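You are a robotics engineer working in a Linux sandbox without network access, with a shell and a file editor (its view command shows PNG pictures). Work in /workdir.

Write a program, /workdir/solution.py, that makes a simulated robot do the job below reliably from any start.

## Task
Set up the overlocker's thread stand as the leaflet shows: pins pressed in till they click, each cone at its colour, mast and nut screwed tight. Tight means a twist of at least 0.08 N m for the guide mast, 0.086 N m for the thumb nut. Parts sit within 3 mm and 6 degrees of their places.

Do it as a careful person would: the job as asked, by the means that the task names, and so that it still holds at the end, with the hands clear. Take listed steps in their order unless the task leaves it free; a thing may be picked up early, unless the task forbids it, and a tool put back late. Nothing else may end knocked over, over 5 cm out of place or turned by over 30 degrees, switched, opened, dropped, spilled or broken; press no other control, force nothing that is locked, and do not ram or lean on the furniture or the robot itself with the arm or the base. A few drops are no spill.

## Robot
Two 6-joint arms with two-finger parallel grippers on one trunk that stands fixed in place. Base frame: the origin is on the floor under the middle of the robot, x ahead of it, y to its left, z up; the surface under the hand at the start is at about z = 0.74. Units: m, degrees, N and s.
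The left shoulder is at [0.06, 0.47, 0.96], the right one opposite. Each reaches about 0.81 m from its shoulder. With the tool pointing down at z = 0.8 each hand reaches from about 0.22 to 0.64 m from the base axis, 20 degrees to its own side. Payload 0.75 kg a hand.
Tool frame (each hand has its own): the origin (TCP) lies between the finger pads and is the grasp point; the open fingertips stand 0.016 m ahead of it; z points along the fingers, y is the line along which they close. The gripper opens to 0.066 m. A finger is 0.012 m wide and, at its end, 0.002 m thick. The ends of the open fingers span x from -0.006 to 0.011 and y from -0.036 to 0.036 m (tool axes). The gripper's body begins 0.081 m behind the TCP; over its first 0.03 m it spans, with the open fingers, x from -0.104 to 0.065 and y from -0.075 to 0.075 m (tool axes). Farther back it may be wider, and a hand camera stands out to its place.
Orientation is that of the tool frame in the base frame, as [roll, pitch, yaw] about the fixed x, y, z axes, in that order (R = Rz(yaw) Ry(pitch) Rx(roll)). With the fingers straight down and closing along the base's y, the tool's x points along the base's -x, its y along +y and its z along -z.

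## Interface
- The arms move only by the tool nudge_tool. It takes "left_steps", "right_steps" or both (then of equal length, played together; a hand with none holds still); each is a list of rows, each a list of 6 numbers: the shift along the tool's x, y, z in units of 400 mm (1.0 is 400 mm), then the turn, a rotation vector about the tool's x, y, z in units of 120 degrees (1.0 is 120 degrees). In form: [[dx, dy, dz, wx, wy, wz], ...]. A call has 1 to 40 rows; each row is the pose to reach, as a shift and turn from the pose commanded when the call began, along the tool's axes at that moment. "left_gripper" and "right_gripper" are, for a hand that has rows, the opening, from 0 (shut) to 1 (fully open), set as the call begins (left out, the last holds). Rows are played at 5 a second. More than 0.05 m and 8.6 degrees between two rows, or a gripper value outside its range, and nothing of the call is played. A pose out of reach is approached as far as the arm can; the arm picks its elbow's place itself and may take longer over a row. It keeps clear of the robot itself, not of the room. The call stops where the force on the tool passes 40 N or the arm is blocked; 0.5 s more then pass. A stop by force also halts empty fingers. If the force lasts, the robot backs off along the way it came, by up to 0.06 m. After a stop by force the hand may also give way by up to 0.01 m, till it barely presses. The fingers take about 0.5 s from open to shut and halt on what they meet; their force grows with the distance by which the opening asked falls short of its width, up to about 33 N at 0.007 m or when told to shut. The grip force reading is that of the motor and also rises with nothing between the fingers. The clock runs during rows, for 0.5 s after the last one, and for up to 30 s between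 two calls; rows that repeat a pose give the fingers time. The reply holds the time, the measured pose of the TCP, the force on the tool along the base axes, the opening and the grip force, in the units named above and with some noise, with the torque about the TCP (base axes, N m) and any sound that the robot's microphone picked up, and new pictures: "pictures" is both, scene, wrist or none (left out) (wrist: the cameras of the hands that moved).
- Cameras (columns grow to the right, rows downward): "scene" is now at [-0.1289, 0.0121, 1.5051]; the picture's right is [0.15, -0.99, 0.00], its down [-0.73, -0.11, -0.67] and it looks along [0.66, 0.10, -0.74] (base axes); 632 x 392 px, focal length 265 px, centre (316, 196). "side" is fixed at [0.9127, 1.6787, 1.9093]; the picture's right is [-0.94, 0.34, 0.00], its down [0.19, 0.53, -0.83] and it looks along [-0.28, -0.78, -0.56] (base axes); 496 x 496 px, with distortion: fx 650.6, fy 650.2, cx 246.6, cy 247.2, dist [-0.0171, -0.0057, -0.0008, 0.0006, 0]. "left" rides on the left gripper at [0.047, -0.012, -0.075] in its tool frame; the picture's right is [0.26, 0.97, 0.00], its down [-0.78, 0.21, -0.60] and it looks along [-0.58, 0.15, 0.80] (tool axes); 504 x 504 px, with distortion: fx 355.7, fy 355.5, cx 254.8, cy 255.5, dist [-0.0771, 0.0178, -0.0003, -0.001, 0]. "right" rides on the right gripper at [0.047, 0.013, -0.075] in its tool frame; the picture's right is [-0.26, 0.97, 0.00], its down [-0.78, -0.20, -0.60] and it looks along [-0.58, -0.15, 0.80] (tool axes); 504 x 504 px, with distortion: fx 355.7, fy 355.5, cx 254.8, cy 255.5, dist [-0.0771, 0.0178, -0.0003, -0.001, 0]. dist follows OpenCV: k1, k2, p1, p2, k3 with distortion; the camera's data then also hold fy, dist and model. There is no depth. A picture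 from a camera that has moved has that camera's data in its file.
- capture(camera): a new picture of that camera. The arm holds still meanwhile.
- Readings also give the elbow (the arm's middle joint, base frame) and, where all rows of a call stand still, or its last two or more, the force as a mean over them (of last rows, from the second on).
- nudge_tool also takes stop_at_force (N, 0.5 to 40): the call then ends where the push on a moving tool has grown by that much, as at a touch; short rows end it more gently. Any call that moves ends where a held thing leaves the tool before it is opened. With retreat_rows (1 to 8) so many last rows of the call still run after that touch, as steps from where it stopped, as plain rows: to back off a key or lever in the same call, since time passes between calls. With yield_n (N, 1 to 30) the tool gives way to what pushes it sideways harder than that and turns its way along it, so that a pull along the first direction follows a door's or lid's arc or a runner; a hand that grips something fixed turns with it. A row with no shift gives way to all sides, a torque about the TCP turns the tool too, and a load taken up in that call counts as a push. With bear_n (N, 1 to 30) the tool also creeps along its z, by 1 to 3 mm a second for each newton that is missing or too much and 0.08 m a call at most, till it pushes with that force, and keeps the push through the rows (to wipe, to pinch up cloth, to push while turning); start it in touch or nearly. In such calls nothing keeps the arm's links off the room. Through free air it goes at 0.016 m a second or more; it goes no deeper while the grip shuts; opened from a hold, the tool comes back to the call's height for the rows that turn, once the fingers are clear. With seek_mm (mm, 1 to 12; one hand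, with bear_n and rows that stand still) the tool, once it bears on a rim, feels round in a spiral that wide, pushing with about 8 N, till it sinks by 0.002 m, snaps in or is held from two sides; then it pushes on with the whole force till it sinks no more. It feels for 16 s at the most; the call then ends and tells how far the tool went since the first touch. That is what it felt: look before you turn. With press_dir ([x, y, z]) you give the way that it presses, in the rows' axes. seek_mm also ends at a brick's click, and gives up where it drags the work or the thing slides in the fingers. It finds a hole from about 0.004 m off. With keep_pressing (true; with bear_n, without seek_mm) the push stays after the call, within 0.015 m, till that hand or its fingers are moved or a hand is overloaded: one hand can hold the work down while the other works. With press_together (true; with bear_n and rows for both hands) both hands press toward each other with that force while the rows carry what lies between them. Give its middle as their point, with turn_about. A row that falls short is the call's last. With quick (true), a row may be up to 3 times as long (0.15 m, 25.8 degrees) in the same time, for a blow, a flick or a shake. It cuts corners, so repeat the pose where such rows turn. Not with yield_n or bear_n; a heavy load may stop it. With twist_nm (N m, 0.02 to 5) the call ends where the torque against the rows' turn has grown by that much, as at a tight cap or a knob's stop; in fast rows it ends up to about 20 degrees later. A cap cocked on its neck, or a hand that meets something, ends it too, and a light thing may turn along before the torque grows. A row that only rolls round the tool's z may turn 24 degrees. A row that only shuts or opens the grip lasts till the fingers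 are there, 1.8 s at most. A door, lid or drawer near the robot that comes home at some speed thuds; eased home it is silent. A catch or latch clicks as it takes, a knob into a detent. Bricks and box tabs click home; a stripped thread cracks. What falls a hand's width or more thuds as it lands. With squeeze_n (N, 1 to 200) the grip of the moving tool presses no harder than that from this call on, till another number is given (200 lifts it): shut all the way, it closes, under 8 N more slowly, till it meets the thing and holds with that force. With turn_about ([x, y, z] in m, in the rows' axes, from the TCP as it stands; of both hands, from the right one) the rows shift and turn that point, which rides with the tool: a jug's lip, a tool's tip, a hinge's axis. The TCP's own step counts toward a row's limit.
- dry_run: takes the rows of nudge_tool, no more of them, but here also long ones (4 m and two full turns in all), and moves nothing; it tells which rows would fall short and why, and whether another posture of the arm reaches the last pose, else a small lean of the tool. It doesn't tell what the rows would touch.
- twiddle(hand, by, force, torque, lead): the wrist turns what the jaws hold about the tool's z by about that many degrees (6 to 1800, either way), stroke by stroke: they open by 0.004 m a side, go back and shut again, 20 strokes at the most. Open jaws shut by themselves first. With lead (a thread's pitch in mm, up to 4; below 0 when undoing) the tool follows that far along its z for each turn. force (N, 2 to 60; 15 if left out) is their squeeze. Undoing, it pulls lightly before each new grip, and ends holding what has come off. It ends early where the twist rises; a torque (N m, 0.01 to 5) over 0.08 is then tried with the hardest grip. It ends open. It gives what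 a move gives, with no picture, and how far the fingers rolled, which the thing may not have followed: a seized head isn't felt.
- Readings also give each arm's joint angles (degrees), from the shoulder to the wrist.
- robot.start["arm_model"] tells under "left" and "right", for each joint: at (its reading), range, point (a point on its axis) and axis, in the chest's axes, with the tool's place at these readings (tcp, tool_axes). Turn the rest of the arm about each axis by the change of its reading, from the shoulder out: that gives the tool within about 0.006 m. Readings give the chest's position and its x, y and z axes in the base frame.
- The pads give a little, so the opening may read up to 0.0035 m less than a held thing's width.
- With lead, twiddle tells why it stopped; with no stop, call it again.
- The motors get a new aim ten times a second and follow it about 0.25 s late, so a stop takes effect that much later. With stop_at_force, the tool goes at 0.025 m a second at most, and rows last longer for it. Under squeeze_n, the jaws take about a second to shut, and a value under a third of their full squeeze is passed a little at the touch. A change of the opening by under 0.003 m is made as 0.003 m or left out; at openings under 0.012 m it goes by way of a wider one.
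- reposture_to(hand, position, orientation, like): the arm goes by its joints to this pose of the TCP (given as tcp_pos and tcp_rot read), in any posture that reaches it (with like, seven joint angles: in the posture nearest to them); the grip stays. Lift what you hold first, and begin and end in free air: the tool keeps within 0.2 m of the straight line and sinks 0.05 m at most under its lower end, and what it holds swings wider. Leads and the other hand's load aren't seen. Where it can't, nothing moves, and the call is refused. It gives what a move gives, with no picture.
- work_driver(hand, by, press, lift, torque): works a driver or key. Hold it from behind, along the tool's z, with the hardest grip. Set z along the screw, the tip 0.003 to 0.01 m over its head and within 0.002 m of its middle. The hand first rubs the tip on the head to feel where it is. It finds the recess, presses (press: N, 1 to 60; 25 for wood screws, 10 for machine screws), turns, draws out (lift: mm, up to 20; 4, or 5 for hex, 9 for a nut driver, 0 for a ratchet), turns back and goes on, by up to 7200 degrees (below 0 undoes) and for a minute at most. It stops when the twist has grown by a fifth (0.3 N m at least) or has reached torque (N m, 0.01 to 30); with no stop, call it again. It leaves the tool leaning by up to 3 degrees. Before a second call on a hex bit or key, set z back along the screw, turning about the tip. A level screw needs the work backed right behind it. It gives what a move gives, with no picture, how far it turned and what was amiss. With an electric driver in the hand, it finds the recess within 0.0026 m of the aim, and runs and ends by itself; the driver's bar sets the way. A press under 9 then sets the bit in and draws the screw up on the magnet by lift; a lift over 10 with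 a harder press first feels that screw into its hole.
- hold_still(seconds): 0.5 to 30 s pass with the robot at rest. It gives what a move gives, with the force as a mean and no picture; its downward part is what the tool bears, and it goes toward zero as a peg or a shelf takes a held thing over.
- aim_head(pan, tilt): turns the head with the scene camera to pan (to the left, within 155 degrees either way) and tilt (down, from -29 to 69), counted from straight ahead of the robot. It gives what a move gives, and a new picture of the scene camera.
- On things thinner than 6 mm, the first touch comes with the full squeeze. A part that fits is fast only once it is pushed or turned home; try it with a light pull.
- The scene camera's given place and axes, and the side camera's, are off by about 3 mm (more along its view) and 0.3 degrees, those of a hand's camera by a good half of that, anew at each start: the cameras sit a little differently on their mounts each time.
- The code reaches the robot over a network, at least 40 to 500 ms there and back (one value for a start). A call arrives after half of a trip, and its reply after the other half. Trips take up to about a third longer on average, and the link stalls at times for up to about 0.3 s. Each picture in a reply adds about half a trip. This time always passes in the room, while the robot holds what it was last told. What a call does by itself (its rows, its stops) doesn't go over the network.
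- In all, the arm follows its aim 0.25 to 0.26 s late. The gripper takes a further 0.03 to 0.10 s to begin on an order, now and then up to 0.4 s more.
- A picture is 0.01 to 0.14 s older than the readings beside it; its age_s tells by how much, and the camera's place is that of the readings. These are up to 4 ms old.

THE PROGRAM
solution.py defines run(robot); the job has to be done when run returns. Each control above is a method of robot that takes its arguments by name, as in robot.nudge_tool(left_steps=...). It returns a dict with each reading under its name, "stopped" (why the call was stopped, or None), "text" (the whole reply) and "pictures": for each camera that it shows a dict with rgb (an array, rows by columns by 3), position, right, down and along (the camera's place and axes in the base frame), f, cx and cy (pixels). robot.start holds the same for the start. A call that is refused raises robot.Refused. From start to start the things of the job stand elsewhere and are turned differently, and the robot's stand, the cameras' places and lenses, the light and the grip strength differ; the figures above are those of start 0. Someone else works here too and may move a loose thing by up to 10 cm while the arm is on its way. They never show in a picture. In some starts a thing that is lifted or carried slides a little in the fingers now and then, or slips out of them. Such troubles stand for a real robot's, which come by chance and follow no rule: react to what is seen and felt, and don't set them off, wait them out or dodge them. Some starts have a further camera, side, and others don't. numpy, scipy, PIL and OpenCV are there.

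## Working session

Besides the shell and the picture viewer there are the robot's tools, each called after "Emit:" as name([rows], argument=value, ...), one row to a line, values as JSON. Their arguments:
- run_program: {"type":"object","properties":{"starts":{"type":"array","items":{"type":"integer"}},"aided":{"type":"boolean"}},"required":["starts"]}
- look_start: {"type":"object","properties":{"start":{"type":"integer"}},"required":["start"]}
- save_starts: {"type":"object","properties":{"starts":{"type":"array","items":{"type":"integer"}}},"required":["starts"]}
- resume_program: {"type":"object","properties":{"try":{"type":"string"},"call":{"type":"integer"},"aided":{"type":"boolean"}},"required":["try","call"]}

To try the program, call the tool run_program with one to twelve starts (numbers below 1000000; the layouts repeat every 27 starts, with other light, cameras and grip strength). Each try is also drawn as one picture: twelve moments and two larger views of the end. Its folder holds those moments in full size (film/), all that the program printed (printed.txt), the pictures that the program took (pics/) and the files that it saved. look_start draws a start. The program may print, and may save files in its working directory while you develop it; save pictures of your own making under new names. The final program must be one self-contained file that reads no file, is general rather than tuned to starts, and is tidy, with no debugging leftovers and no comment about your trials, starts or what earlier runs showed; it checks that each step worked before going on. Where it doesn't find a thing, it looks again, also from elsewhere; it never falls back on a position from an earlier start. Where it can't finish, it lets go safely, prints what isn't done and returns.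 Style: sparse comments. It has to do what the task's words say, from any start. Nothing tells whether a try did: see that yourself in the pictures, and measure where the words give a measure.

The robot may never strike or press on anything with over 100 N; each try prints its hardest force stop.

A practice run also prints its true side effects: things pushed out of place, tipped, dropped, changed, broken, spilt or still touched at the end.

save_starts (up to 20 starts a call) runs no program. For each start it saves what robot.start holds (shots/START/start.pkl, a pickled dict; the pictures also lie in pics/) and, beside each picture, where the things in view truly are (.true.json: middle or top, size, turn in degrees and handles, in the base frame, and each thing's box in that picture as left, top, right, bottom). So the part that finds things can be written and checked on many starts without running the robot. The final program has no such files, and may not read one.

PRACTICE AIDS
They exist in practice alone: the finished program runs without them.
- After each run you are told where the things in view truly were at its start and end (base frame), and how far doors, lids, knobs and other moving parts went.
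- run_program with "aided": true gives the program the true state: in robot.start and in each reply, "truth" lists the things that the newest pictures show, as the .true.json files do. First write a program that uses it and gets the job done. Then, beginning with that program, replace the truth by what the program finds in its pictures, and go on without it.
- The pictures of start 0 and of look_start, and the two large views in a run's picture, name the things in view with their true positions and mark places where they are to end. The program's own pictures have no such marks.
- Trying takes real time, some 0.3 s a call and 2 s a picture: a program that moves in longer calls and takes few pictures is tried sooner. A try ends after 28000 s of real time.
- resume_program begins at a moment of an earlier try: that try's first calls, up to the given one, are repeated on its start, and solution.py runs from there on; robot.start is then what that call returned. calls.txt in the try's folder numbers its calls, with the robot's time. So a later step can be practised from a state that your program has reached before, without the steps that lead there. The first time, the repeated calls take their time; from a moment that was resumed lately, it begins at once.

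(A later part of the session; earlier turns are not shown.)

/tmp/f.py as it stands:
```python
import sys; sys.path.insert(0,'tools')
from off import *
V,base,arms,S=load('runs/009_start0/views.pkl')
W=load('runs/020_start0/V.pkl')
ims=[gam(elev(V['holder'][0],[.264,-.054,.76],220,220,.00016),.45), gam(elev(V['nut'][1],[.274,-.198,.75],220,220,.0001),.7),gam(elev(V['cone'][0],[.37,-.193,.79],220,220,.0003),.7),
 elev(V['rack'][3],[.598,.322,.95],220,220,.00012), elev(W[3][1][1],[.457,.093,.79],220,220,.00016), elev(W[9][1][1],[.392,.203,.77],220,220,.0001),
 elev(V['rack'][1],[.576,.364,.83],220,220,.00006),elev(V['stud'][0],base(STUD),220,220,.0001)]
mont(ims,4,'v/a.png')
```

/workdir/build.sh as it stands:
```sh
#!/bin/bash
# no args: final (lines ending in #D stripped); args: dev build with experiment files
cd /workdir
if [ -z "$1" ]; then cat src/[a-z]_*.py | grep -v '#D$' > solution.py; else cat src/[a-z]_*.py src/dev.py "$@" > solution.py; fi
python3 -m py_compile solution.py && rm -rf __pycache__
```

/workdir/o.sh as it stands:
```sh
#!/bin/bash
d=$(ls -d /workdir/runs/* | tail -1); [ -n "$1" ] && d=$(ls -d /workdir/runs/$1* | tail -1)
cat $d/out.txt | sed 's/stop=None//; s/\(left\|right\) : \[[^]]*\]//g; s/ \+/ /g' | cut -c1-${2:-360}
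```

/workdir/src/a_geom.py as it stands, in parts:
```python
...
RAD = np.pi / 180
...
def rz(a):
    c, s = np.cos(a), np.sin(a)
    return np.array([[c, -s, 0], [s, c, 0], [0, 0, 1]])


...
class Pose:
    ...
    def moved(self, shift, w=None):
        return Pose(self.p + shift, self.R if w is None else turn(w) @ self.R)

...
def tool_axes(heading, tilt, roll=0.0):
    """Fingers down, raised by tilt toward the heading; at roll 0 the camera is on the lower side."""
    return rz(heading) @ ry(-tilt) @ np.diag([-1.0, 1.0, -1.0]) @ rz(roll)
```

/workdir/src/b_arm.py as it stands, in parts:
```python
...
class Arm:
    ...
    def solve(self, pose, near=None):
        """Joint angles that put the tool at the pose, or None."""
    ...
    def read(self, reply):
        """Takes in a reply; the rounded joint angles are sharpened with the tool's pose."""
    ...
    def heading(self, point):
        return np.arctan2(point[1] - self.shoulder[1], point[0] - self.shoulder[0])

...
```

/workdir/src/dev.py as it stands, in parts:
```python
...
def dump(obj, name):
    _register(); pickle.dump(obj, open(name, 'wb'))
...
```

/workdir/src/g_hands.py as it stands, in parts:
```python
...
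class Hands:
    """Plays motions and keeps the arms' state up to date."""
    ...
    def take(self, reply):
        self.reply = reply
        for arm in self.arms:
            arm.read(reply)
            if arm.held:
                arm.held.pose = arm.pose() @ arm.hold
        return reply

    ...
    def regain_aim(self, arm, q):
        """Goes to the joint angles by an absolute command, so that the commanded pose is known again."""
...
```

Emit:
run_program(starts=[22,25,18], aided=true)

```text
start 22: the program ran to its end; ended at 164 s after 93 calls; force stops 0; side effects: none; picture: runs/023_start22/film.png
truly, at the start (base frame, m): stand base middle [0.365, 0.005, 0.756], turned -88.0 degrees; cone holder middle [0.556, 0.221, 0.757], turned -99.0 degrees; overlock cone middle [0.494, -0.342, 0.792], turned -118.0 degrees; cone holder middle [0.563, -0.005, 0.757], turned -84.0 degrees; overlock cone middle [0.377, -0.247, 0.792], turned 140.0 degrees; cone holder middle [0.55, 0.112, 0.757], turned 162.0 degrees; overlock cone middle [0.364, -0.383, 0.792], turned 111.0 degrees; cone holder middle [0.244, -0.283, 0.757], turned 168.0 degrees; overlock cone middle [0.475, -0.212, 0.792], turned 20.0 degrees; thread guide middle [0.289, 0.314, 0.754], turned 79.0 degrees; spool pin middle [0.45, 0.428, 0.791], turned -90.0 degrees; spool pin middle [0.45, 0.388, 0.791], turned -90.0 degrees; spool pin middle [0.45, 0.348, 0.791], turned -90.0 degrees; spool pin middle [0.45, 0.308, 0.791], turned -90.0 degrees; guide mast middle [0.45, 0.26, 0.858], turned -90.0 degrees; thumb nut middle [0.224, -0.192, 0.75], turned 148.0 degrees
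truly, at the end (base frame, m): stand base middle [0.365, 0.005, 0.756], turned -88.0 degrees; cone holder middle [0.556, 0.221, 0.757], turned -99.0 degrees; overlock cone middle [0.494, -0.342, 0.792], turned -118.0 degrees; cone holder middle [0.563, -0.005, 0.757], turned -84.0 degrees; overlock cone middle [0.377, -0.247, 0.792], turned 140.0 degrees; cone holder middle [0.55, 0.112, 0.757], turned 162.0 degrees; overlock cone middle [0.364, -0.383, 0.792], turned 111.0 degrees; cone holder middle [0.244, -0.283, 0.757], turned 168.0 degrees; overlock cone middle [0.475, -0.212, 0.792], turned 20.0 degrees; thread guide middle [0.289, 0.314, 0.754], turned 79.0 degrees; spool pin middle [0.45, 0.428, 0.791], turned -90.0 degrees; spool pin middle [0.45, 0.388, 0.791], turned -90.0 degrees; spool pin middle [0.45, 0.348, 0.791], turned -90.0 degrees; spool pin middle [0.45, 0.308, 0.791], turned -90.0 degrees; guide mast middle [0.407, 0.007, 0.874], turned 2.0 degrees; thumb nut middle [0.224, -0.192, 0.75], turned 148.0 degrees
EXC

start 25: the program ran to its end; ended at 287 s after 144 calls; force stops 0; side effects: cone mast is still touched; picture: runs/023_start25/film.png
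truly, at the start (base frame, m): stand base middle [0.37, 0.131, 0.756], turned -92.0 degrees; cone holder middle [0.216, 0.343, 0.757], turned 134.0 degrees; overlock cone middle [0.471, -0.226, 0.792], turned -124.0 degrees; cone holder middle [0.514, 0.205, 0.757], turned 18.0 degrees; overlock cone middle [0.425, -0.119, 0.792], turned -96.0 degrees; cone holder middle [0.236, 0.143, 0.757], turned 143.0 degrees; overlock cone middle [0.335, -0.295, 0.792], turned -170.0 degrees; cone holder middle [0.251, -0.028, 0.757], turned -85.0 degrees; overlock cone middle [0.55, -0.108, 0.792], turned 133.0 degrees; thread guide middle [0.343, 0.437, 0.758], turned -87.0 degrees; spool pin middle [0.522, 0.546, 0.791], turned -100.0 degrees; spool pin middle [0.515, 0.506, 0.791], turned -100.0 degrees; spool pin middle [0.508, 0.467, 0.791], turned -100.0 degrees; spool pin middle [0.502, 0.427, 0.791], turned -100.0 degrees; guide mast middle [0.494, 0.38, 0.858], turned -100.0 degrees; thumb nut middle [0.252, -0.131, 0.75], turned 57.0 degrees
truly, at the end (base frame, m): stand base middle [0.377, 0.13, 0.756], turned -94.0 degrees; cone holder middle [0.216, 0.343, 0.757], turned 134.0 degrees; overlock cone middle [0.471, -0.226, 0.792], turned -124.0 degrees; cone holder middle [0.514, 0.205, 0.757], turned 18.0 degrees; overlock cone middle [0.425, -0.119, 0.792], turned -96.0 degrees; cone holder middle [0.236, 0.143, 0.757], turned 143.0 degrees; overlock cone middle [0.335, -0.295, 0.792], turned -170.0 degrees; cone holder middle [0.251, -0.028, 0.757], turned -85.0 degrees; overlock cone middle [0.55, -0.108, 0.792], turned 133.0 degrees; thread guide middle [0.343, 0.437, 0.758], turned -87.0 degrees; spool pin middle [0.522, 0.546, 0.791], turned -100.0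 degrees; spool pin middle [0.515, 0.506, 0.791], turned -100.0 degrees; spool pin middle [0.508, 0.467, 0.791], turned -100.0 degrees; spool pin middle [0.501, 0.427, 0.791], turned -100.0 degrees; guide mast middle [0.419, 0.127, 0.87], turned 60.0 degrees; thumb nut middle [0.252, -0.131, 0.75], turned 57.0 degrees
EXC

start 18: the program ran to its end; ended at 154 s after 75 calls; force stops 0; side effects: none; picture: runs/023_start18/film.png
truly, at the start (base frame, m): stand base middle [0.407, 0.101, 0.756], turned -93.0 degrees; cone holder middle [0.253, 0.05, 0.757], turned 100.0 degrees; overlock cone middle [0.488, -0.241, 0.792], turned -13.0 degrees; cone holder middle [0.608, 0.15, 0.757], turned -109.0 degrees; overlock cone middle [0.348, -0.119, 0.792], turned -82.0 degrees; cone holder middle [0.27, 0.189, 0.757], turned -139.0 degrees; overlock cone middle [0.35, -0.242, 0.792], turned -61.0 degrees; cone holder middle [0.467, -0.135, 0.757], turned 111.0 degrees; overlock cone middle [0.612, -0.16, 0.792], turned -12.0 degrees; thread guide middle [0.375, 0.423, 0.758], turned -86.0 degrees; spool pin middle [0.483, 0.501, 0.791], turned -83.0 degrees; spool pin middle [0.488, 0.462, 0.791], turned -83.0 degrees; spool pin middle [0.493, 0.422, 0.791], turned -83.0 degrees; spool pin middle [0.498, 0.382, 0.791], turned -83.0 degrees; guide mast middle [0.504, 0.335, 0.858], turned -83.0 degrees; thumb nut middle [0.269, -0.218, 0.75], turned 135.0 degrees
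truly, at the end (base frame, m): stand base middle [0.407, 0.101, 0.756], turned -93.0 degrees; cone holder middle [0.253, 0.05, 0.757], turned 100.0 degrees; overlock cone middle [0.488, -0.241, 0.792], turned -13.0 degrees; cone holder middle [0.608, 0.15, 0.757], turned -109.0 degrees; overlock cone middle [0.348, -0.119, 0.792], turned -82.0 degrees; cone holder middle [0.27, 0.189, 0.757], turned -139.0 degrees; overlock cone middle [0.35, -0.242, 0.792], turned -61.0 degrees; cone holder middle [0.467, -0.135, 0.757], turned 111.0 degrees; overlock cone middle [0.612, -0.16, 0.792], turned -12.0 degrees; thread guide middle [0.375, 0.423, 0.758], turned -86.0 degrees; spool pin middle [0.483, 0.501, 0.791], turned -83.0 degrees; spool pin middle [0.488, 0.462, 0.791], turned -83.0 degrees; spool pin middle [0.493, 0.422, 0.791], turned -83.0 degrees; spool pin middle [0.498, 0.382, 0.791], turned -83.0 degrees; guide mast middle [0.449, 0.099, 0.874], turned -90.0 degrees; thumb nut middle [0.269, -0.218, 0.75], turned 135.0 degrees
EXC
```

```bash
cd /workdir; cp -r src bak/src_$(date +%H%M); for s in 22 25 18; do echo "== $s"; ./o.sh 023_start$s 260; done
```

```text
== 22
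sight ['l', 'r', 'l', 'r'] [0. 0.2 0. 0.2] [365.94 4.25 740. ] -87.86036649651349
sight ['l', 'r', 'l', 'r', 'l', 'r', 'l', 'l', 'r', 'l', 'r'] [0.3 0.6 0.5 0.8 0.3 0.1 0.1 0.2 0.5 0.3 0.3] [365.28 6.28 740. ] -87.60901375143276
stock [('mast', [450.0, 262.0]), ('pin', [449.0, 390.0]), ('pin', [448.0, 430.0]), ('pin', [449.0, 349.0]), ('pin', [450.0, 310.0]), ('holder', [550.0, 115.0]), ('holder', [564.0, -2.0]), ('holder', [556.0, 224.0]), ('holder', [246.0, -282.0]), ('yellow cone',
CHECKPOINT look 31 50.2
0.047921195335800526
fetch mast None [np.float64(1.0)] 50.2
pick mast left tilt 35 (149, np.float64(0.78), array([-0.76, 0.11, -0.43]), 'T:-0.4,0.0,z0.7,tilt0/0.1')
 kept 1
 gripped 0.012 30.0 [-0.62 0.12 -1.24]
 anchor left 29 1.0 [ 0.15 -0.05 0.12]
 anchor right 137 0.94 [0.17 0.55 0.17]
 held 83 0.49 [-0.08 0.39 -0.1 ] [-0.31 -0.35 0. ] T:0.4,-0.6,z0.3,tilt1/0.1
 kept 2
 anchor left 29 1.0 [ 0.13 -0.12 0.18]
 anchor right 138 0.95 [-0.21 0.62 0.25]
 held 80 0.47 [-1.13 1.8 0.01] [ 0.74 0.48 -0. ] T:0.3,-1.4,z0.7,tilt0/0.6
 kept 3
 try 0 1.9 [ 3.95 -3.7 -1.02] [ 1.7 -2.7 8.2]
 try 1 1.3 [-0.09 0.64 -2.97] [ 0.5 -1.8 3.3]
 anchor left 29 1.0 [ 0.01 0.04 -0.04]
 anchor right 138 0.95 [-0.04 0.69 0.37]
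 held 95 0.57 [-0.61 -0.33 0.42] [ 0.49 0.64 -0.01] T:-0.3,0.1,z0.1,tilt1/0.8
 kept 4
 try 2 1.1 [ 0.8 -2.54 -0.64] [ 0.3 -0.2 6.8]
 try 3 1.4 [ 3.47 -5.31 -0.76] [ 3.4 -3.8 9.2]
 anchor left 23 0.96 [ 0.13 0.08 -0.02]
 anchor right 139 0.96 [0.1 0.73 0.38]
 held 94 0.57 [-1.52 1.18 1.59] [ 0.85 0.79 -0.01] T:-1.3,1.4,z-0.5,tilt0/0.4
 kept 5
 try 4 2.7 [-1.63 0.47 -6.22] [ 0.9 -1.4 3.6]
 left mast T:0.0,0.5,z4.0,tilt0/0.0
CHECKPOINT stood 92 159.2
Traceback (most recent call last):
 File "solution.py", line 1096, in move
 path = self.space(arm, touch).route(goal, width, load)
 File "solution.py", line 870, in route
 raise Trouble("a place is out of reach")
sol.Trouble: a place is out of reach

During handling of the above exception, another exception occurred:

Traceback (most recent call last):
 File "solution.py", line 1549, in run
 try: main(robot)
 ~~~~^^^^^^^
 File "solution.py", line 1581, in main
 J.screw(J.seated('mast')[0], 0.1975, 0.036, 200); checkpoint(J, 'mast')
 ~~~~~~~^^^^^^^^^^^^^^^^^^^^^^^^^^^^^^^^^^^^^^^^^
 File "solution.py", line 1449, in screw
 self.move(arm, tool.moved(UP * 0.05), opening)
 ~~~~~~~~~^^^^^^^^^^^^^^^^^^^^^^^^^^^^^^^^^^^^^
 File "solution.py", line 1099, in move
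 path = self.space(arm, touch).route(goal, width, load)
 File "solution.py", line 870, in route
 raise Trouble("a place is out of reach")
sol.Trouble: a place is out of reach

== 25
sight ['l', 'r', 'l', 'l'] [0. 0. 0.1 0.1] [373.14 129.42 740. ] -91.75895363618618
sight ['l', 'r', 'l', 'l', 'r', 'l', 'r', 'l', 'r', 'l', 'r'] [0.1 0.1 0.4 0.4 0.5 0.1 0.1 0.1 0.6 0.3 0.4] [372.27 130.03 740. ] -91.83754357212408
stock [('mast', [497.0, 379.0]), ('pin', [525.0, 544.0]), ('pin', [518.0, 505.0]), ('pin', [510.0, 466.0]), ('pin', [505.0, 426.0]), ('holder', [517.0, 204.0]), ('holder', [239.0, 143.0]), ('holder', [253.0, -28.0]), ('holder', [219.0, 343.0]), ('yellow cone',
CHECKPOINT look 31 55.9
0.0
fetch mast None [np.float64(1.3)] 55.9
pick mast left tilt 35 (135, np.float64(0.67), array([ 0.08, -0.28, 0.03]), 'T:-0.9,0.6,z-0.3,tilt0/0.2')
 kept 1
 gripped 0.0122 23.1 [-2.1 0.74 -0.02]
 anchor left 40 0.95 [-0.4 -0.53 0.48]
 anchor right 113 0.86 [ 0.57 -0.65 0.5 ]
 held 100 0.6 [-0.82 1.43 0.23] [ 1.07 0.53 -0. ] T:0.1,0.9,z0.2,tilt1/1.3
 kept 2
 anchor left 42 1.0 [-0.5 -0.3 0.2]
 anchor right 111 0.84 [ 0.57 -0.73 0.13]
 held 95 0.57 [ 0.24 -0.46 0.22] [-0.11 -0.02 0. ] T:-0.3,0.7,z-0.6,tilt1/0.1
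 kept 3
 try 0 3.7 [ 1.9 -5.43 0.43] [ 0.5 -1.5 9.9]
 try 1 2.2 [ 2.62 -4.12 0.28] [ 0.5 0.5 10.1]
 anchor left 40 0.98 [-0.24 -0.26 0.24]
 anchor right 111 0.87 [ 0.43 -0.59 -0.03]
 held 95 0.57 [-4.61 9.54 -0.02] [2.92 1.62 0.04] T:0.2,-1.3,z0.3,tilt3/3.2
 kept 4
 try 2 2.6 [-1.39 0.92 -7.34] [ 0.3 -1.3 2.9]
 left mast T:0.0,0.5,z4.0,tilt0/0.0
CHECKPOINT stood 77 153.5
 stroke 0 1.2 0.0212 [0.02, 0.03, 0.06, 0.04] T:0.0,-0.5,z3.0,tilt0/0.0
 stroke 1 1.8 0.0212 [0.05, 0.03, 0.03, 0.05] T:0.0,-0.5,z3.0,tilt0/0.0
 stroke 2 1.4 0.0209 [0.05, 0.05, 0.05, 0.07] T:0.0,-0.5,z2.0,tilt0/0.0
 stroke 3 1.2 0.0209 [0.04, 0.05, 0.05, 0.08] T:0.0,-0.5,z1.0,tilt0/0.0
 stroke 4 1.3 0.0207 [0.04, 0.06, 0.08, 0.1] T:0.0,-0.5,z0.0,tilt0/0.0
 HEARD 144 stopped in row 4 (left hand): the held thing left the tool; the commanded pose is now the measured one
Traceback (most recent call last):
 File "solution.py", line 1549, in run
 try: main(robot)
 ~~~~^^^^^^^
 File "solution.py", line 1581, in main
 J.screw(J.seated('mast')[0], 0.1975, 0.036, 200); checkpoint(J, 'mast')
 ~~~~~~~^^^^^^^^^^^^^^^^^^^^^^^^^^^^^^^^^^^^^^^^^
 File "solution.py", line 1459, in screw
 self.roll(arm, end)
 ~~~~~~~~~^^^^^^^^^^
 File "solution.py", line 1480, in roll
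 raise Trouble("the hand was stopped in a turn")
sol.Trouble: the hand was stopped in a turn

== 18
sight ['l', 'r', 'l', 'r', 'l', 'l'] [0.1 0. 0.1 0. 0.4 0.1] [410.75 95.45 740. ] -93.39986681325195
sight ['l', 'r', 'l', 'r', 'l', 'l', 'l', 'r', 'l', 'r', 'l', 'r', 'l', 'r'] [0.1 0.2 0.1 0. 0.8 0.3 0.6 0.2 0.4 0.1 0.4 0. 0.3 0.6] [410.6 96.55 740. ] -93.41402779361098
stock [('mast', [510.0, 330.0]), ('pin', [490.0, 497.0]), ('pin', [504.0, 378.0]), ('pin', [499.0, 417.0]), ('pin', [494.0, 457.0]), ('holder', [612.0, 144.0]), ('holder', [470.0, -140.0]), ('holder', [274.0, 186.0]), ('holder', [256.0, 47.0]), ('yellow cone',
CHECKPOINT look 31 55.8
0.013523886779953198
fetch mast None [np.float64(1.0)] 55.8
pick mast left tilt 35 (134, np.float64(0.7), array([ 0.12, -0.05, 0.35]), 'T:-0.1,-0.0,z-0.1,tilt0/0.3')
 kept 1
 gripped 0.012 22.4 [ 1.6 -0.23 0.7 ]
 anchor left 29 1.0 [-0.07 -0.3 0.3 ]
 anchor right 139 0.96 [-0. -0.18 0.38]
 held 99 0.58 [0.81 0.28 0.22] [0.1 0.02 0. ] T:-0.2,-0.4,z-0.4,tilt1/0.6
 kept 2
 anchor left 30 0.97 [ 0.05 -0.32 0.37]
 anchor right 140 0.97 [ 0.3 -0.02 0.17]
 held 104 0.6 [-0.15 0.39 -0.05] [ 0.16 -0.01 0. ] T:0.2,-1.3,z-0.3,tilt0/0.1
 kept 3
 try 0 0.4 [ 1.38 -4.79 -0.12] [ 1.5 -1.2 8.2]
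 try 1 2.2 [ 1.21 -2.95 -0.13] [ 1.2 -0.6 9. ]
 anchor left 30 0.97 [-0.03 -0.23 0.24]
 anchor right 143 0.96 [ 0.06 -0.13 0.34]
 held 105 0.61 [-3.06 4.85 0.57] [ 2.03 1.31 -0.01] T:0.1,-1.0,z-0.2,tilt2/2.5
 kept 4
 try 2 0.7 [ 0.85 0.5 -7.51] [ 3.3 -2.2 2.8]
 left mast T:0.1,0.2,z4.0,tilt0/0.0
CHECKPOINT stood 74 148.5
Traceback (most recent call last):
 File "solution.py", line 1096, in move
 path = self.space(arm, touch).route(goal, width, load)
 File "solution.py", line 870, in route
 raise Trouble("a place is out of reach")
sol.Trouble: a place is out of reach

During handling of the above exception, another exception occurred:

Traceback (most recent call last):
 File "solution.py", line 1549, in run
 try: main(robot)
 ~~~~^^^^^^^
 File "solution.py", line 1581, in main
 J.screw(J.seated('mast')[0], 0.1975, 0.036, 200); checkpoint(J, 'mast')
 ~~~~~~~^^^^^^^^^^^^^^^^^^^^^^^^^^^^^^^^^^^^^^^^^
 File "solution.py", line 1449, in screw
 self.move(arm, tool.moved(UP * 0.05), opening)
 ~~~~~~~~~^^^^^^^^^^^^^^^^^^^^^^^^^^^^^^^^^^^^^
 File "solution.py", line 1099, in move
 path = self.space(arm, touch).route(goal, width, load)
 File "solution.py", line 870, in route
 raise Trouble("a place is out of reach")
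sol.Trouble: a place is out of reach
```

```bash
cd /workdir
cat tools/stiff.py tools/sag.py | cut -c1-200; ls -la runs/*/log.pkl runs/*/data.pkl; for f in e9 e10 e11 e12 e13; do echo "-- $f"; cut -c1-200 tools/$f.py; done
```

```text
import sys; sys.path.insert(0,'tools')
from off import *
def series(run):
    L=pickle.load(open(f'runs/{run}/log.pkl','rb')); arms=[Arm(n,L[0]['reply']) for n in('left','right')]; out=[]; known={}
    for e in L[1:]:
        r=e['reply']; kw=e['kw']
        if 'left_tcp_pos' not in r: continue
        for a in arms:
            a.read(r)
            if e['call']=='reposture_to' and kw['hand']==a.name:
                a.aim=Pose(kw['position'],Rotation.from_euler('xyz',kw['orientation'],degrees=True).as_matrix()); known[a]=1
            elif a.name+'_steps' in kw:
                s=np.array(kw[a.name+'_steps'][-1]); a.aim=a.aim@Pose(s[:3]*.4,turn(s[3:]*120*RAD))
                if r['stopped']: known[a]=0
            else: continue
            if not known.get(a): continue
            qc=a.solve(a.aim,a.q)
            if qc is None: continue
            tau=a.jacobian(a.q,a.pose().p).T@np.r_[r[a.name+'_contact_force'],r[a.name+'_moment']]
            out.append(np.r_[a.q-qc,tau])
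    return np.array(out)
if __name__=='__main__':
  for run in sys.argv[1:]:
    D=series(run); print(run,len(D))
    for j in range(6):
        A=np.c_[D[:,j],np.ones(len(D))]; k=np.linalg.lstsq(A,D[:,6+j],rcond=None)[0]
        print(j,k,'res',np.std(A@k-D[:,6+j]).round(3),'tau range',D[:,6+j].min().round(2),D[:,6+j].max().round(2),'lag range',(D[:,j].min()/RAD).round(2),(D[:,j].max()/RAD).round(2))
import sys; sys.path.insert(0,'tools')
from off import *
for s in (0,7,12):
    D=pickle.load(open(f'runs/018_start{s}/data.pkl','rb')); st=pickle.load(open(f'runs/018_start{s}/log.pkl','rb'))[0]['reply']
    for n in('left','right'):
        a=Arm(n,st); d=[e for e in D if e[0]==n]
        q,way,lag,tau=[np.array([e[k] for e in d]) for k in(1,2,3,4)]
        G=np.array([-a.jacobian(x,a.chain(x)[0]([0,0,-.1]))[2] for x in q])
        o=[]
        for j in range(6):
            A=np.c_[-way[:,j],np.ones(len(q))]
            if j in(1,2,3,4): A=np.c_[A,G[:,j]]
            k=np.linalg.lstsq(A,lag[:,j]/RAD,rcond=None)[0]; t=(tau[:,j]*-way[:,j]).mean()
            o.append(f'{k} r{np.std(A@k-lag[:,j]/RAD):.2f} t{t:.2f}')
        print(s,n[0],' | '.join(o))
R=[];T=[]
for s in (0,7,12):
    D=pickle.load(open(f'runs/018_start{s}/data.pkl','rb')); st=pickle.load(open(f'runs/018_start{s}/log.pkl','rb'))[0]['reply']
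    for n in('left','right'):
        a=Arm(n,st)
        for _,q,way,lag,tau in [e for e in D if e[0]==n]:
            G=-a.jacobian(q,a.chain(q)[0]([0,0,-.1]))[2]
            m=np.array([-.07,-.25,.42,0,-.04,-.1])+np.array([0,3.3,0,5,3.6,0])*G-way*np.array([.11,.95,.42,.14,.23,.19])
            r=lag/RAD-m; R.append(r); P=a.chain(q)[0]; e=a.jacobian(q,P.p)@(r*RAD); h=rz(a.heading(P.p))
            T.append(np.r_[e[:3]@h*1e3,e[3:]@h/RAD])
R=np.array(R);T=np.array(T); print(R.std(0),T.mean(0),T.std(0)); print(np.corrcoef(R.T))
print('pair corr',[np.corrcoef(R[0::2,j],R[1::2,j])[0,1].round(2) for j in range(6)])
-rw-r--r-- 1 agent agent 12990375 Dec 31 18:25 runs/004_start0/log.pkl
-rw-r--r-- 1 agent agent   317625 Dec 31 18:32 runs/005_start0/log.pkl
-rw-r--r-- 1 agent agent 38399651 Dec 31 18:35 runs/006_start0/log.pkl
-rw-r--r-- 1 agent agent 38396068 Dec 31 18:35 runs/006_start12/log.pkl
-rw-r--r-- 1 agent agent 38399651 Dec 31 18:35 runs/006_start7/log.pkl
-rw-r--r-- 1 agent agent    77151 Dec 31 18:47 runs/007_start0/data.pkl
-rw-r--r-- 1 agent agent  4629844 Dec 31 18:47 runs/007_start0/log.pkl
-rw-r--r-- 1 agent agent  3233817 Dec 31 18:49 runs/008_start0/log.pkl
-rw-r--r-- 1 agent agent 34629962 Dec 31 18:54 runs/009_start0/log.pkl
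-rw-r--r-- 1 agent agent 19808588 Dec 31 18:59 runs/010_start0/log.pkl
-rw-r--r-- 1 agent agent 11435070 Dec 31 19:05 runs/012_start0/log.pkl
-rw-r--r-- 1 agent agent 11562366 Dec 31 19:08 runs/013_start0/log.pkl
-rw-r--r-- 1 agent agent  9238324 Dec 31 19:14 runs/014_start0/log.pkl
-rw-r--r-- 1 agent agent  6922150 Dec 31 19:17 runs/015_start0/log.pkl
-rw-r--r-- 1 agent agent 36936199 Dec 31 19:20 runs/016_start0/log.pkl
-rw-r--r-- 1 agent agent  3208918 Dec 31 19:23 runs/017_start0/log.pkl
-rw-r--r-- 1 agent agent    18101 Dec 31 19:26 runs/018_start0/data.pkl
-rw-r--r-- 1 agent agent  3293185 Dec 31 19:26 runs/018_start0/log.pkl
-rw-r--r-- 1 agent agent    18101 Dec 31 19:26 runs/018_start12/data.pkl
-rw-r--r-- 1 agent agent  3293406 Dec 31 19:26 runs/018_start12/log.pkl
-rw-r--r-- 1 agent agent    18101 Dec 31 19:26 runs/018_start7/data.pkl
-rw-r--r-- 1 agent agent  3293212 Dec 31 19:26 runs/018_start7/log.pkl
-rw-r--r-- 1 agent agent     2568 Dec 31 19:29 runs/019_start0/data.pkl
-rw-r--r-- 1 agent agent 10873928 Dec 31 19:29 runs/019_start0/log.pkl
-rw-r--r-- 1 agent agent 42768292 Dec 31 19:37 runs/020_start0/log.pkl
-rw-r--r-- 1 agent agent  6841381 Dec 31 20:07 runs/021_start0/log.pkl
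-rw-r--r-- 1 agent agent        5 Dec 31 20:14 runs/022_start0/log.pkl
-rw-r--r-- 1 agent agent        5 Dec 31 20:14 runs/022_start1/log.pkl
-rw-r--r-- 1 agent agent        5 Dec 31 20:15 runs/022_start10/log.pkl
-rw-r--r-- 1 agent agent        5 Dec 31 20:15 runs/022_start11/log.pkl
-rw-r--r-- 1 agent agent        5 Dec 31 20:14 runs/022_start13/log.pkl
-rw-r--r-- 1 agent agent        5 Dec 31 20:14 runs/022_start15/log.pkl
-rw-r--r-- 1 agent agent        5 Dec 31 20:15 runs/022_start19/log.pkl
-rw-r--r-- 1 agent agent        5 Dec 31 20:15 runs/022_start2/log.pkl
-rw-r--r-- 1 agent agent        5 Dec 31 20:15 runs/022_start20/log.pkl
-rw-r--r-- 1 agent agent        5 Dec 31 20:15 runs/022_start3/log.pkl
-rw-r--r-- 1 agent agent        5 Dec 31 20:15 runs/022_start8/log.pkl
-rw-r--r-- 1 agent agent        5 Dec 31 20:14 runs/022_start9/log.pkl
-- e9
def main(robot):
    x = X(robot, '010_start0/ck.pkl'); H, base = x.H, x.base; L, R = H.arms
    m = np.array([0.598, 0.322, 0.9455]); s = base(STUD)
    G = Pose(m, tool_axes(L.heading(m), 0)); G = Pose(G([-0.0025, 0, 0]), G.R)
    x.go(L, Pose([0.5, 0.33, 1.03], G.R)); H.grip(L, 0.05); x.line(L, G.moved([-0.012, 0, 0.045])); x.line(L, G); H.settle(L, G); x.st('at mast', L); H.look(L)
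    H.grip(L, 0, 6); x.st('grip', L, 'guide mast'); H.look(L)
    x.line(L, G.moved([0, 0, 0.03])); x.st('lift', L, 'guide mast')
    x.line(L, G.moved([-0.03, 0, 0.045]))
    G = Pose([s[0], s[1], 0.9455 + 0.012], tool_axes(L.heading(s), 0)); G = Pose(G([-0.0025, 0, 0]), G.R)
    x.go(L, G.moved([-0.01, 0.01, 0.04])); x.line(L, G.moved(UP * 0.02)); H.settle(L, G.moved(UP * 0.02)); x.st('over', L, 'guide mast')
    x.go(R, R.aimed(s + UP * 0.02, 50 * RAD, 45 * RAD, 0.25).moved([0,0,0.02])); H.look(R); H.look(L)
    dump((H, base), 'ck.pkl'); say('checkpoint', robot.n, s)
    for k in range(8):
        x.line(L, G.moved(UP * (0.017 - 0.003 * k)), learn=False); x.st(f'down {k}', L); 
        r = robot.capture(camera='right'); say([(t['centre'], t['foot_top_z'], t['tilt'], t['yaw']) for t in truth_of(r, 'guide mast')])
-- e10
def main(robot):
    x = X(robot, '013_start0/ck.pkl'); H, base = x.H, x.base; L, R = H.arms
    def st(tag): x.st(tag, L); say('    ', tt(robot, 'right', 'guide mast'))
    H.take(robot.nudge_tool(left_steps=roll_rows(-150))); st('back')
    H.take(robot.nudge_tool(left_steps=[[0] * 6] * 15, bear_n=3)); st('bear')
    for k in range(4):
        H.take(robot.nudge_tool(left_steps=roll_rows(75, 10), bear_n=3)); st('roll')
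    for k in range(2):
        H.take(robot.twiddle(hand='left', by=360, force=15, lead=1.0, torque=0.06)); st('twiddle')
-- e11
def main(robot):
    x = X(robot, '013_start0/ck.pkl'); H, base = x.H, x.base; L, R = H.arms
    def st(tag): r = H.reply; say(tag, L.pose().p * 1e3, 'q5', round(L.q[5] / RAD, 1), 'Mz', r['left_moment'][2], r['left_opening'], r['stopped'], r['text'].split('\n')[-1][:80] if 'ound' in r['text']
    H.take(robot.start)
    for stroke in range(6):
        H.take(robot.nudge_tool(left_steps=[[0] * 6] * 3, left_gripper=0.55)); st('open')
        H.take(robot.nudge_tool(left_steps=roll_rows(L.q[5] / RAD - 150, 24))); st('back')
        H.take(robot.nudge_tool(left_steps=[[0] * 6] * 4, left_gripper=0)); st('shut')
        for k in range(5):
            H.take(robot.nudge_tool(left_steps=roll_rows(60, 15))); st('  roll')
-- e12
def main(robot):
    H = Hands(robot)
    Q = {}
    for a in H.arms:
        p = np.array([0.38, a.side * 0.15, 0.95])
        g = Pose(p, tool_axes(a.heading(p) + 0.3 * a.side, 30 * RAD))
        Q[a] = a.solve(g); H.regain_aim(a, Q[a])
    sc = np.array([1, 2, 1, 1, 1, 1])
    w = np.array([0, 0, 0, 0, 0, 1.0]) * RAD
    def go(d, n=1):
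        H.play({a: [Q[a] + d * sc * RAD + w * amp] + [Q[a] + d * sc * RAD] * n for a, amp in zip(H.arms, (1.5, 3))})
        say('%5.2f' % d, *[(a.q - Q[a]) / RAD - d * sc for a in H.arms])
    go(0); go(0)
    for d in np.arange(1.0, 1.5, 0.04): go(d)
    for k in range(2): go(1.48)
    for d in np.arange(1.4, -0.3, -0.1): go(d)
    for d in (2, -1, 2, -1): go(d, 4)
    for k in range(2): go(-1, 4)
-- e13
def main(robot):
    H = Hands(robot); rng = np.random.default_rng(1); data = []
    for a in H.arms: H.regain_aim(a, a.solve(Pose([0.3, 0.35 * a.side, 1.08], tool_axes(0, 0))))
    for k in range(16):
        Q = {}
        for arm in H.arms:
            while True:
                p = np.array([rng.uniform(0.25, 0.7), arm.side * rng.uniform(0.15, 0.5), rng.uniform(0.9, 1.05)])
                if arm.side > 0 and p[0] > 0.4: p[2] = 1.06
                q = arm.solve(Pose(p, tool_axes(arm.heading(p) + rng.uniform(-.4, .4), rng.uniform(-10, 50) * RAD)))
                if q is not None and q[4] > 0.4 and q[2] > 30 * RAD: break
            Q[arm] = q
        way = rng.choice([-1, 1], 6); way[2] = -way[1]
        d = np.array([1, 3, 2, 1.5, 1.5, 1.5]) * RAD * way
        H.play({a: a.sweep(q - d) for a, q in Q.items()})
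        for sgn in (1, -1):
            H.play({a: [q - sgn * d] * 2 + [q - sgn * d * s for s in (.6, .3, .1)] + [q] * 4 for a, q in Q.items()})
            for a, q in Q.items():
                r = H.reply
                data.append((a.name, q, way * sgn, a.q - q, a.jacobian(a.q, a.pose().p).T @ np.r_[r[a.name + '_contact_force'], r[a.name + '_moment']]))
    pickle.dump(data, open('data.pkl', 'wb')); say(H.reply['text'])
```

```bash
cd /workdir && cat > tools/e18.py <<'E'
def main(robot):
    H = Hands(robot); rng = np.random.default_rng(1); data = []; P = {}
    for a, tilt in zip(H.arms, (35, 0)):
        p = np.array([0.40, a.side * 0.17, 0.92])
        q = a.solve(Pose(p, tool_axes(a.heading(p) + 0.15, tilt * RAD))); H.regain_aim(a, q); P[a] = a.aim
    def go(tag, d, n=4):
        steps = {}
        for a in H.arms:
            h = rz(a.heading(P[a].p)); g = P[a].moved(h @ d[:3] * 1e-3, h @ d[3:] * RAD)
            steps[a.name + '_steps'] = a.steps([g] * n); a.aim = g
        r = H.take(robot.nudge_tool(**steps))
        data.append((tag, d.copy(), [(a.aim.p, a.aim.R, a.q.copy(), r[a.name + '_contact_force'], r[a.name + '_mean force'], r[a.name + '_moment']) for a in H.arms]))
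    d = np.zeros(6)
    for _ in range(3): go('still', d)
    for ax, st in ((2, -1.0), (0, 0.6), (1, 0.6), (4, 0.12), (3, 0.12)):
        for sgn in (1, -1):
            for k in range(10):
                d[ax] += sgn * st; go(f'ax{ax}', d)
    for size in (1, 3, 10):
        for k in range(12):
            d = rng.normal(0, 1, 6) * [1, 1, 1, 0, 0, 0] * size; go(f't{size}', d)
        for k in range(12):
            d = rng.normal(0, 1, 6) * [1, 1, 1, .3, .3, .3] * size; go(f'r{size}', d)
    for k in range(8):
        go('far', rng.normal(0, 1, 6) * [10, 10, 10, 2, 2, 2]); go('back', np.zeros(6))
    dump((H.arms, data), 'data.pkl')
E
./build.sh tools/e18.py
```

```text
(no output)
```

Emit:
run_program(starts=[25], aided=true)

```text
start 25: the program ran to its end; ended at 259 s after 167 calls; force stops 0; side effects: none; picture: runs/024_start25/film.png
truly, at the start (base frame, m): stand base middle [0.37, 0.131, 0.756], turned -92.0 degrees; cone holder middle [0.216, 0.343, 0.757], turned 134.0 degrees; overlock cone middle [0.471, -0.226, 0.792], turned -124.0 degrees; cone holder middle [0.514, 0.205, 0.757], turned 18.0 degrees; overlock cone middle [0.425, -0.119, 0.792], turned -96.0 degrees; cone holder middle [0.236, 0.143, 0.757], turned 143.0 degrees; overlock cone middle [0.335, -0.295, 0.792], turned -170.0 degrees; cone holder middle [0.251, -0.028, 0.757], turned -85.0 degrees; overlock cone middle [0.55, -0.108, 0.792], turned 133.0 degrees; thread guide middle [0.343, 0.437, 0.758], turned -87.0 degrees; spool pin middle [0.522, 0.546, 0.791], turned -100.0 degrees; spool pin middle [0.515, 0.506, 0.791], turned -100.0 degrees; spool pin middle [0.508, 0.467, 0.791], turned -100.0 degrees; spool pin middle [0.502, 0.427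, 0.791], turned -100.0 degrees; guide mast middle [0.494, 0.38, 0.858], turned -100.0 degrees; thumb nut middle [0.252, -0.131, 0.75], turned 57.0 degrees
truly, at the end (base frame, m): stand base middle [0.37, 0.131, 0.756], turned -92.0 degrees; cone holder middle [0.216, 0.343, 0.757], turned 134.0 degrees; overlock cone middle [0.471, -0.226, 0.792], turned -124.0 degrees; cone holder middle [0.514, 0.205, 0.757], turned 18.0 degrees; overlock cone middle [0.425, -0.119, 0.792], turned -96.0 degrees; cone holder middle [0.236, 0.143, 0.757], turned 143.0 degrees; overlock cone middle [0.335, -0.295, 0.792], turned -170.0 degrees; cone holder middle [0.251, -0.028, 0.757], turned -85.0 degrees; overlock cone middle [0.55, -0.108, 0.792], turned 133.0 degrees; thread guide middle [0.343, 0.437, 0.758], turned -87.0 degrees; spool pin middle [0.522, 0.546, 0.791], turned -100.0 degrees; spool pin middle [0.515, 0.506, 0.791], turned -100.0 degrees; spool pin middle [0.508, 0.467, 0.791], turned -100.0 degrees; spool pin middle [0.502, 0.427, 0.791], turned -100.0 degrees; guide mast middle [0.494, 0.38, 0.858], turned -100.0 degrees; thumb nut middle [0.252, -0.131, 0.75], turned 57.0 degrees
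EXC
```

```bash
cd /workdir && ./o.sh 024 | tail -8; ls -la runs/024_start25; tail -3 runs/024_start25/calls.txt | cut -c1-400
```

```text
 r = f(**kw); s.n += 1
 ~~~~~~~~~~~~^^
Refused: row 1 steps farther than a row can; nothing moved

total 1256
drwxr-xr-x  4 agent agent    4096 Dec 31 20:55 .
drwxr-xr-x 41 agent agent    4096 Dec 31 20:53 ..
-rw-r--r--  1 agent agent    3646 Jan  1  1970 calls.txt
drwxr-xr-x  2 agent agent    4096 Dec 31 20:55 film
-rw-r--r--  1 agent agent 1177951 Jan  1  1970 film.png
-rw-r--r--  1 agent agent     753 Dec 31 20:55 out.txt
drwxr-xr-x  2 agent agent    4096 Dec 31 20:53 pics
-rw-r--r--  1 agent agent       4 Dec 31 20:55 printed.txt
-rw-r--r--  1 agent agent   77090 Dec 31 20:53 solution.py
164 255.3 s nudge_tool
165 256.9 s nudge_tool
166 258.4 s nudge_tool
```

```bash
cd /workdir && python3 - <<'E'
p='tools/e18.py'; s=open(p).read()
s=s.replace("    d = np.zeros(6)\n","        dump((H.arms, data), 'data.pkl')\n    d = np.zeros(6)\n")
s=s.replace("d = rng.normal(0, 1, 6) * [1, 1, 1, 0, 0, 0] * size","d = rng.uniform(-1, 1, 6) * [1, 1, 1, 0, 0, 0] * size").replace("d = rng.normal(0, 1, 6) * [1, 1, 1, .3, .3, .3] * size","d = rng.uniform(-1, 1, 6) * [1, 1, 1, .2, .2, .2] * size").replace("rng.normal(0, 1, 6) * [10","rng.uniform(-1, 1, 6) * [10")
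open(p,'w').write(s)
E
./build.sh tools/e18.py
```

```text
(no output)
```

Emit:
run_program(starts=[25], aided=true)

```text
start 25: the program ran to its end; ended at 301 s after 193 calls; force stops 0; side effects: none; picture: runs/025_start25/film.png
truly, at the start (base frame, m): stand base middle [0.37, 0.131, 0.756], turned -92.0 degrees; cone holder middle [0.216, 0.343, 0.757], turned 134.0 degrees; overlock cone middle [0.471, -0.226, 0.792], turned -124.0 degrees; cone holder middle [0.514, 0.205, 0.757], turned 18.0 degrees; overlock cone middle [0.425, -0.119, 0.792], turned -96.0 degrees; cone holder middle [0.236, 0.143, 0.757], turned 143.0 degrees; overlock cone middle [0.335, -0.295, 0.792], turned -170.0 degrees; cone holder middle [0.251, -0.028, 0.757], turned -85.0 degrees; overlock cone middle [0.55, -0.108, 0.792], turned 133.0 degrees; thread guide middle [0.343, 0.437, 0.758], turned -87.0 degrees; spool pin middle [0.522, 0.546, 0.791], turned -100.0 degrees; spool pin middle [0.515, 0.506, 0.791], turned -100.0 degrees; spool pin middle [0.508, 0.467, 0.791], turned -100.0 degrees; spool pin middle [0.502, 0.427, 0.791], turned -100.0 degrees; guide mast middle [0.494, 0.38, 0.858], turned -100.0 degrees; thumb nut middle [0.252, -0.131, 0.75], turned 57.0 degrees
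truly, at the end (base frame, m): stand base middle [0.37, 0.131, 0.756], turned -92.0 degrees; cone holder middle [0.216, 0.343, 0.757], turned 134.0 degrees; overlock cone middle [0.471, -0.226, 0.792], turned -124.0 degrees; cone holder middle [0.514, 0.205, 0.757], turned 18.0 degrees; overlock cone middle [0.425, -0.119, 0.792], turned -96.0 degrees; cone holder middle [0.236, 0.143, 0.757], turned 143.0 degrees; overlock cone middle [0.335, -0.295, 0.792], turned -170.0 degrees; cone holder middle [0.251, -0.028, 0.757], turned -85.0 degrees; overlock cone middle [0.55, -0.108, 0.792], turned 133.0 degrees; thread guide middle [0.343, 0.437, 0.758], turned -87.0 degrees; spool pin middle [0.522, 0.546, 0.791], turned -100.0 degrees; spool pin middle [0.515, 0.506, 0.791], turned -100.0 degrees; spool pin middle [0.508, 0.467, 0.791], turned -100.0 degrees; spool pin middle [0.502, 0.427, 0.791], turned -100.0 degrees; guide mast middle [0.494, 0.38, 0.858], turned -100.0 degrees; thumb nut middle [0.252, -0.131, 0.75], turned 57.0 degrees
```

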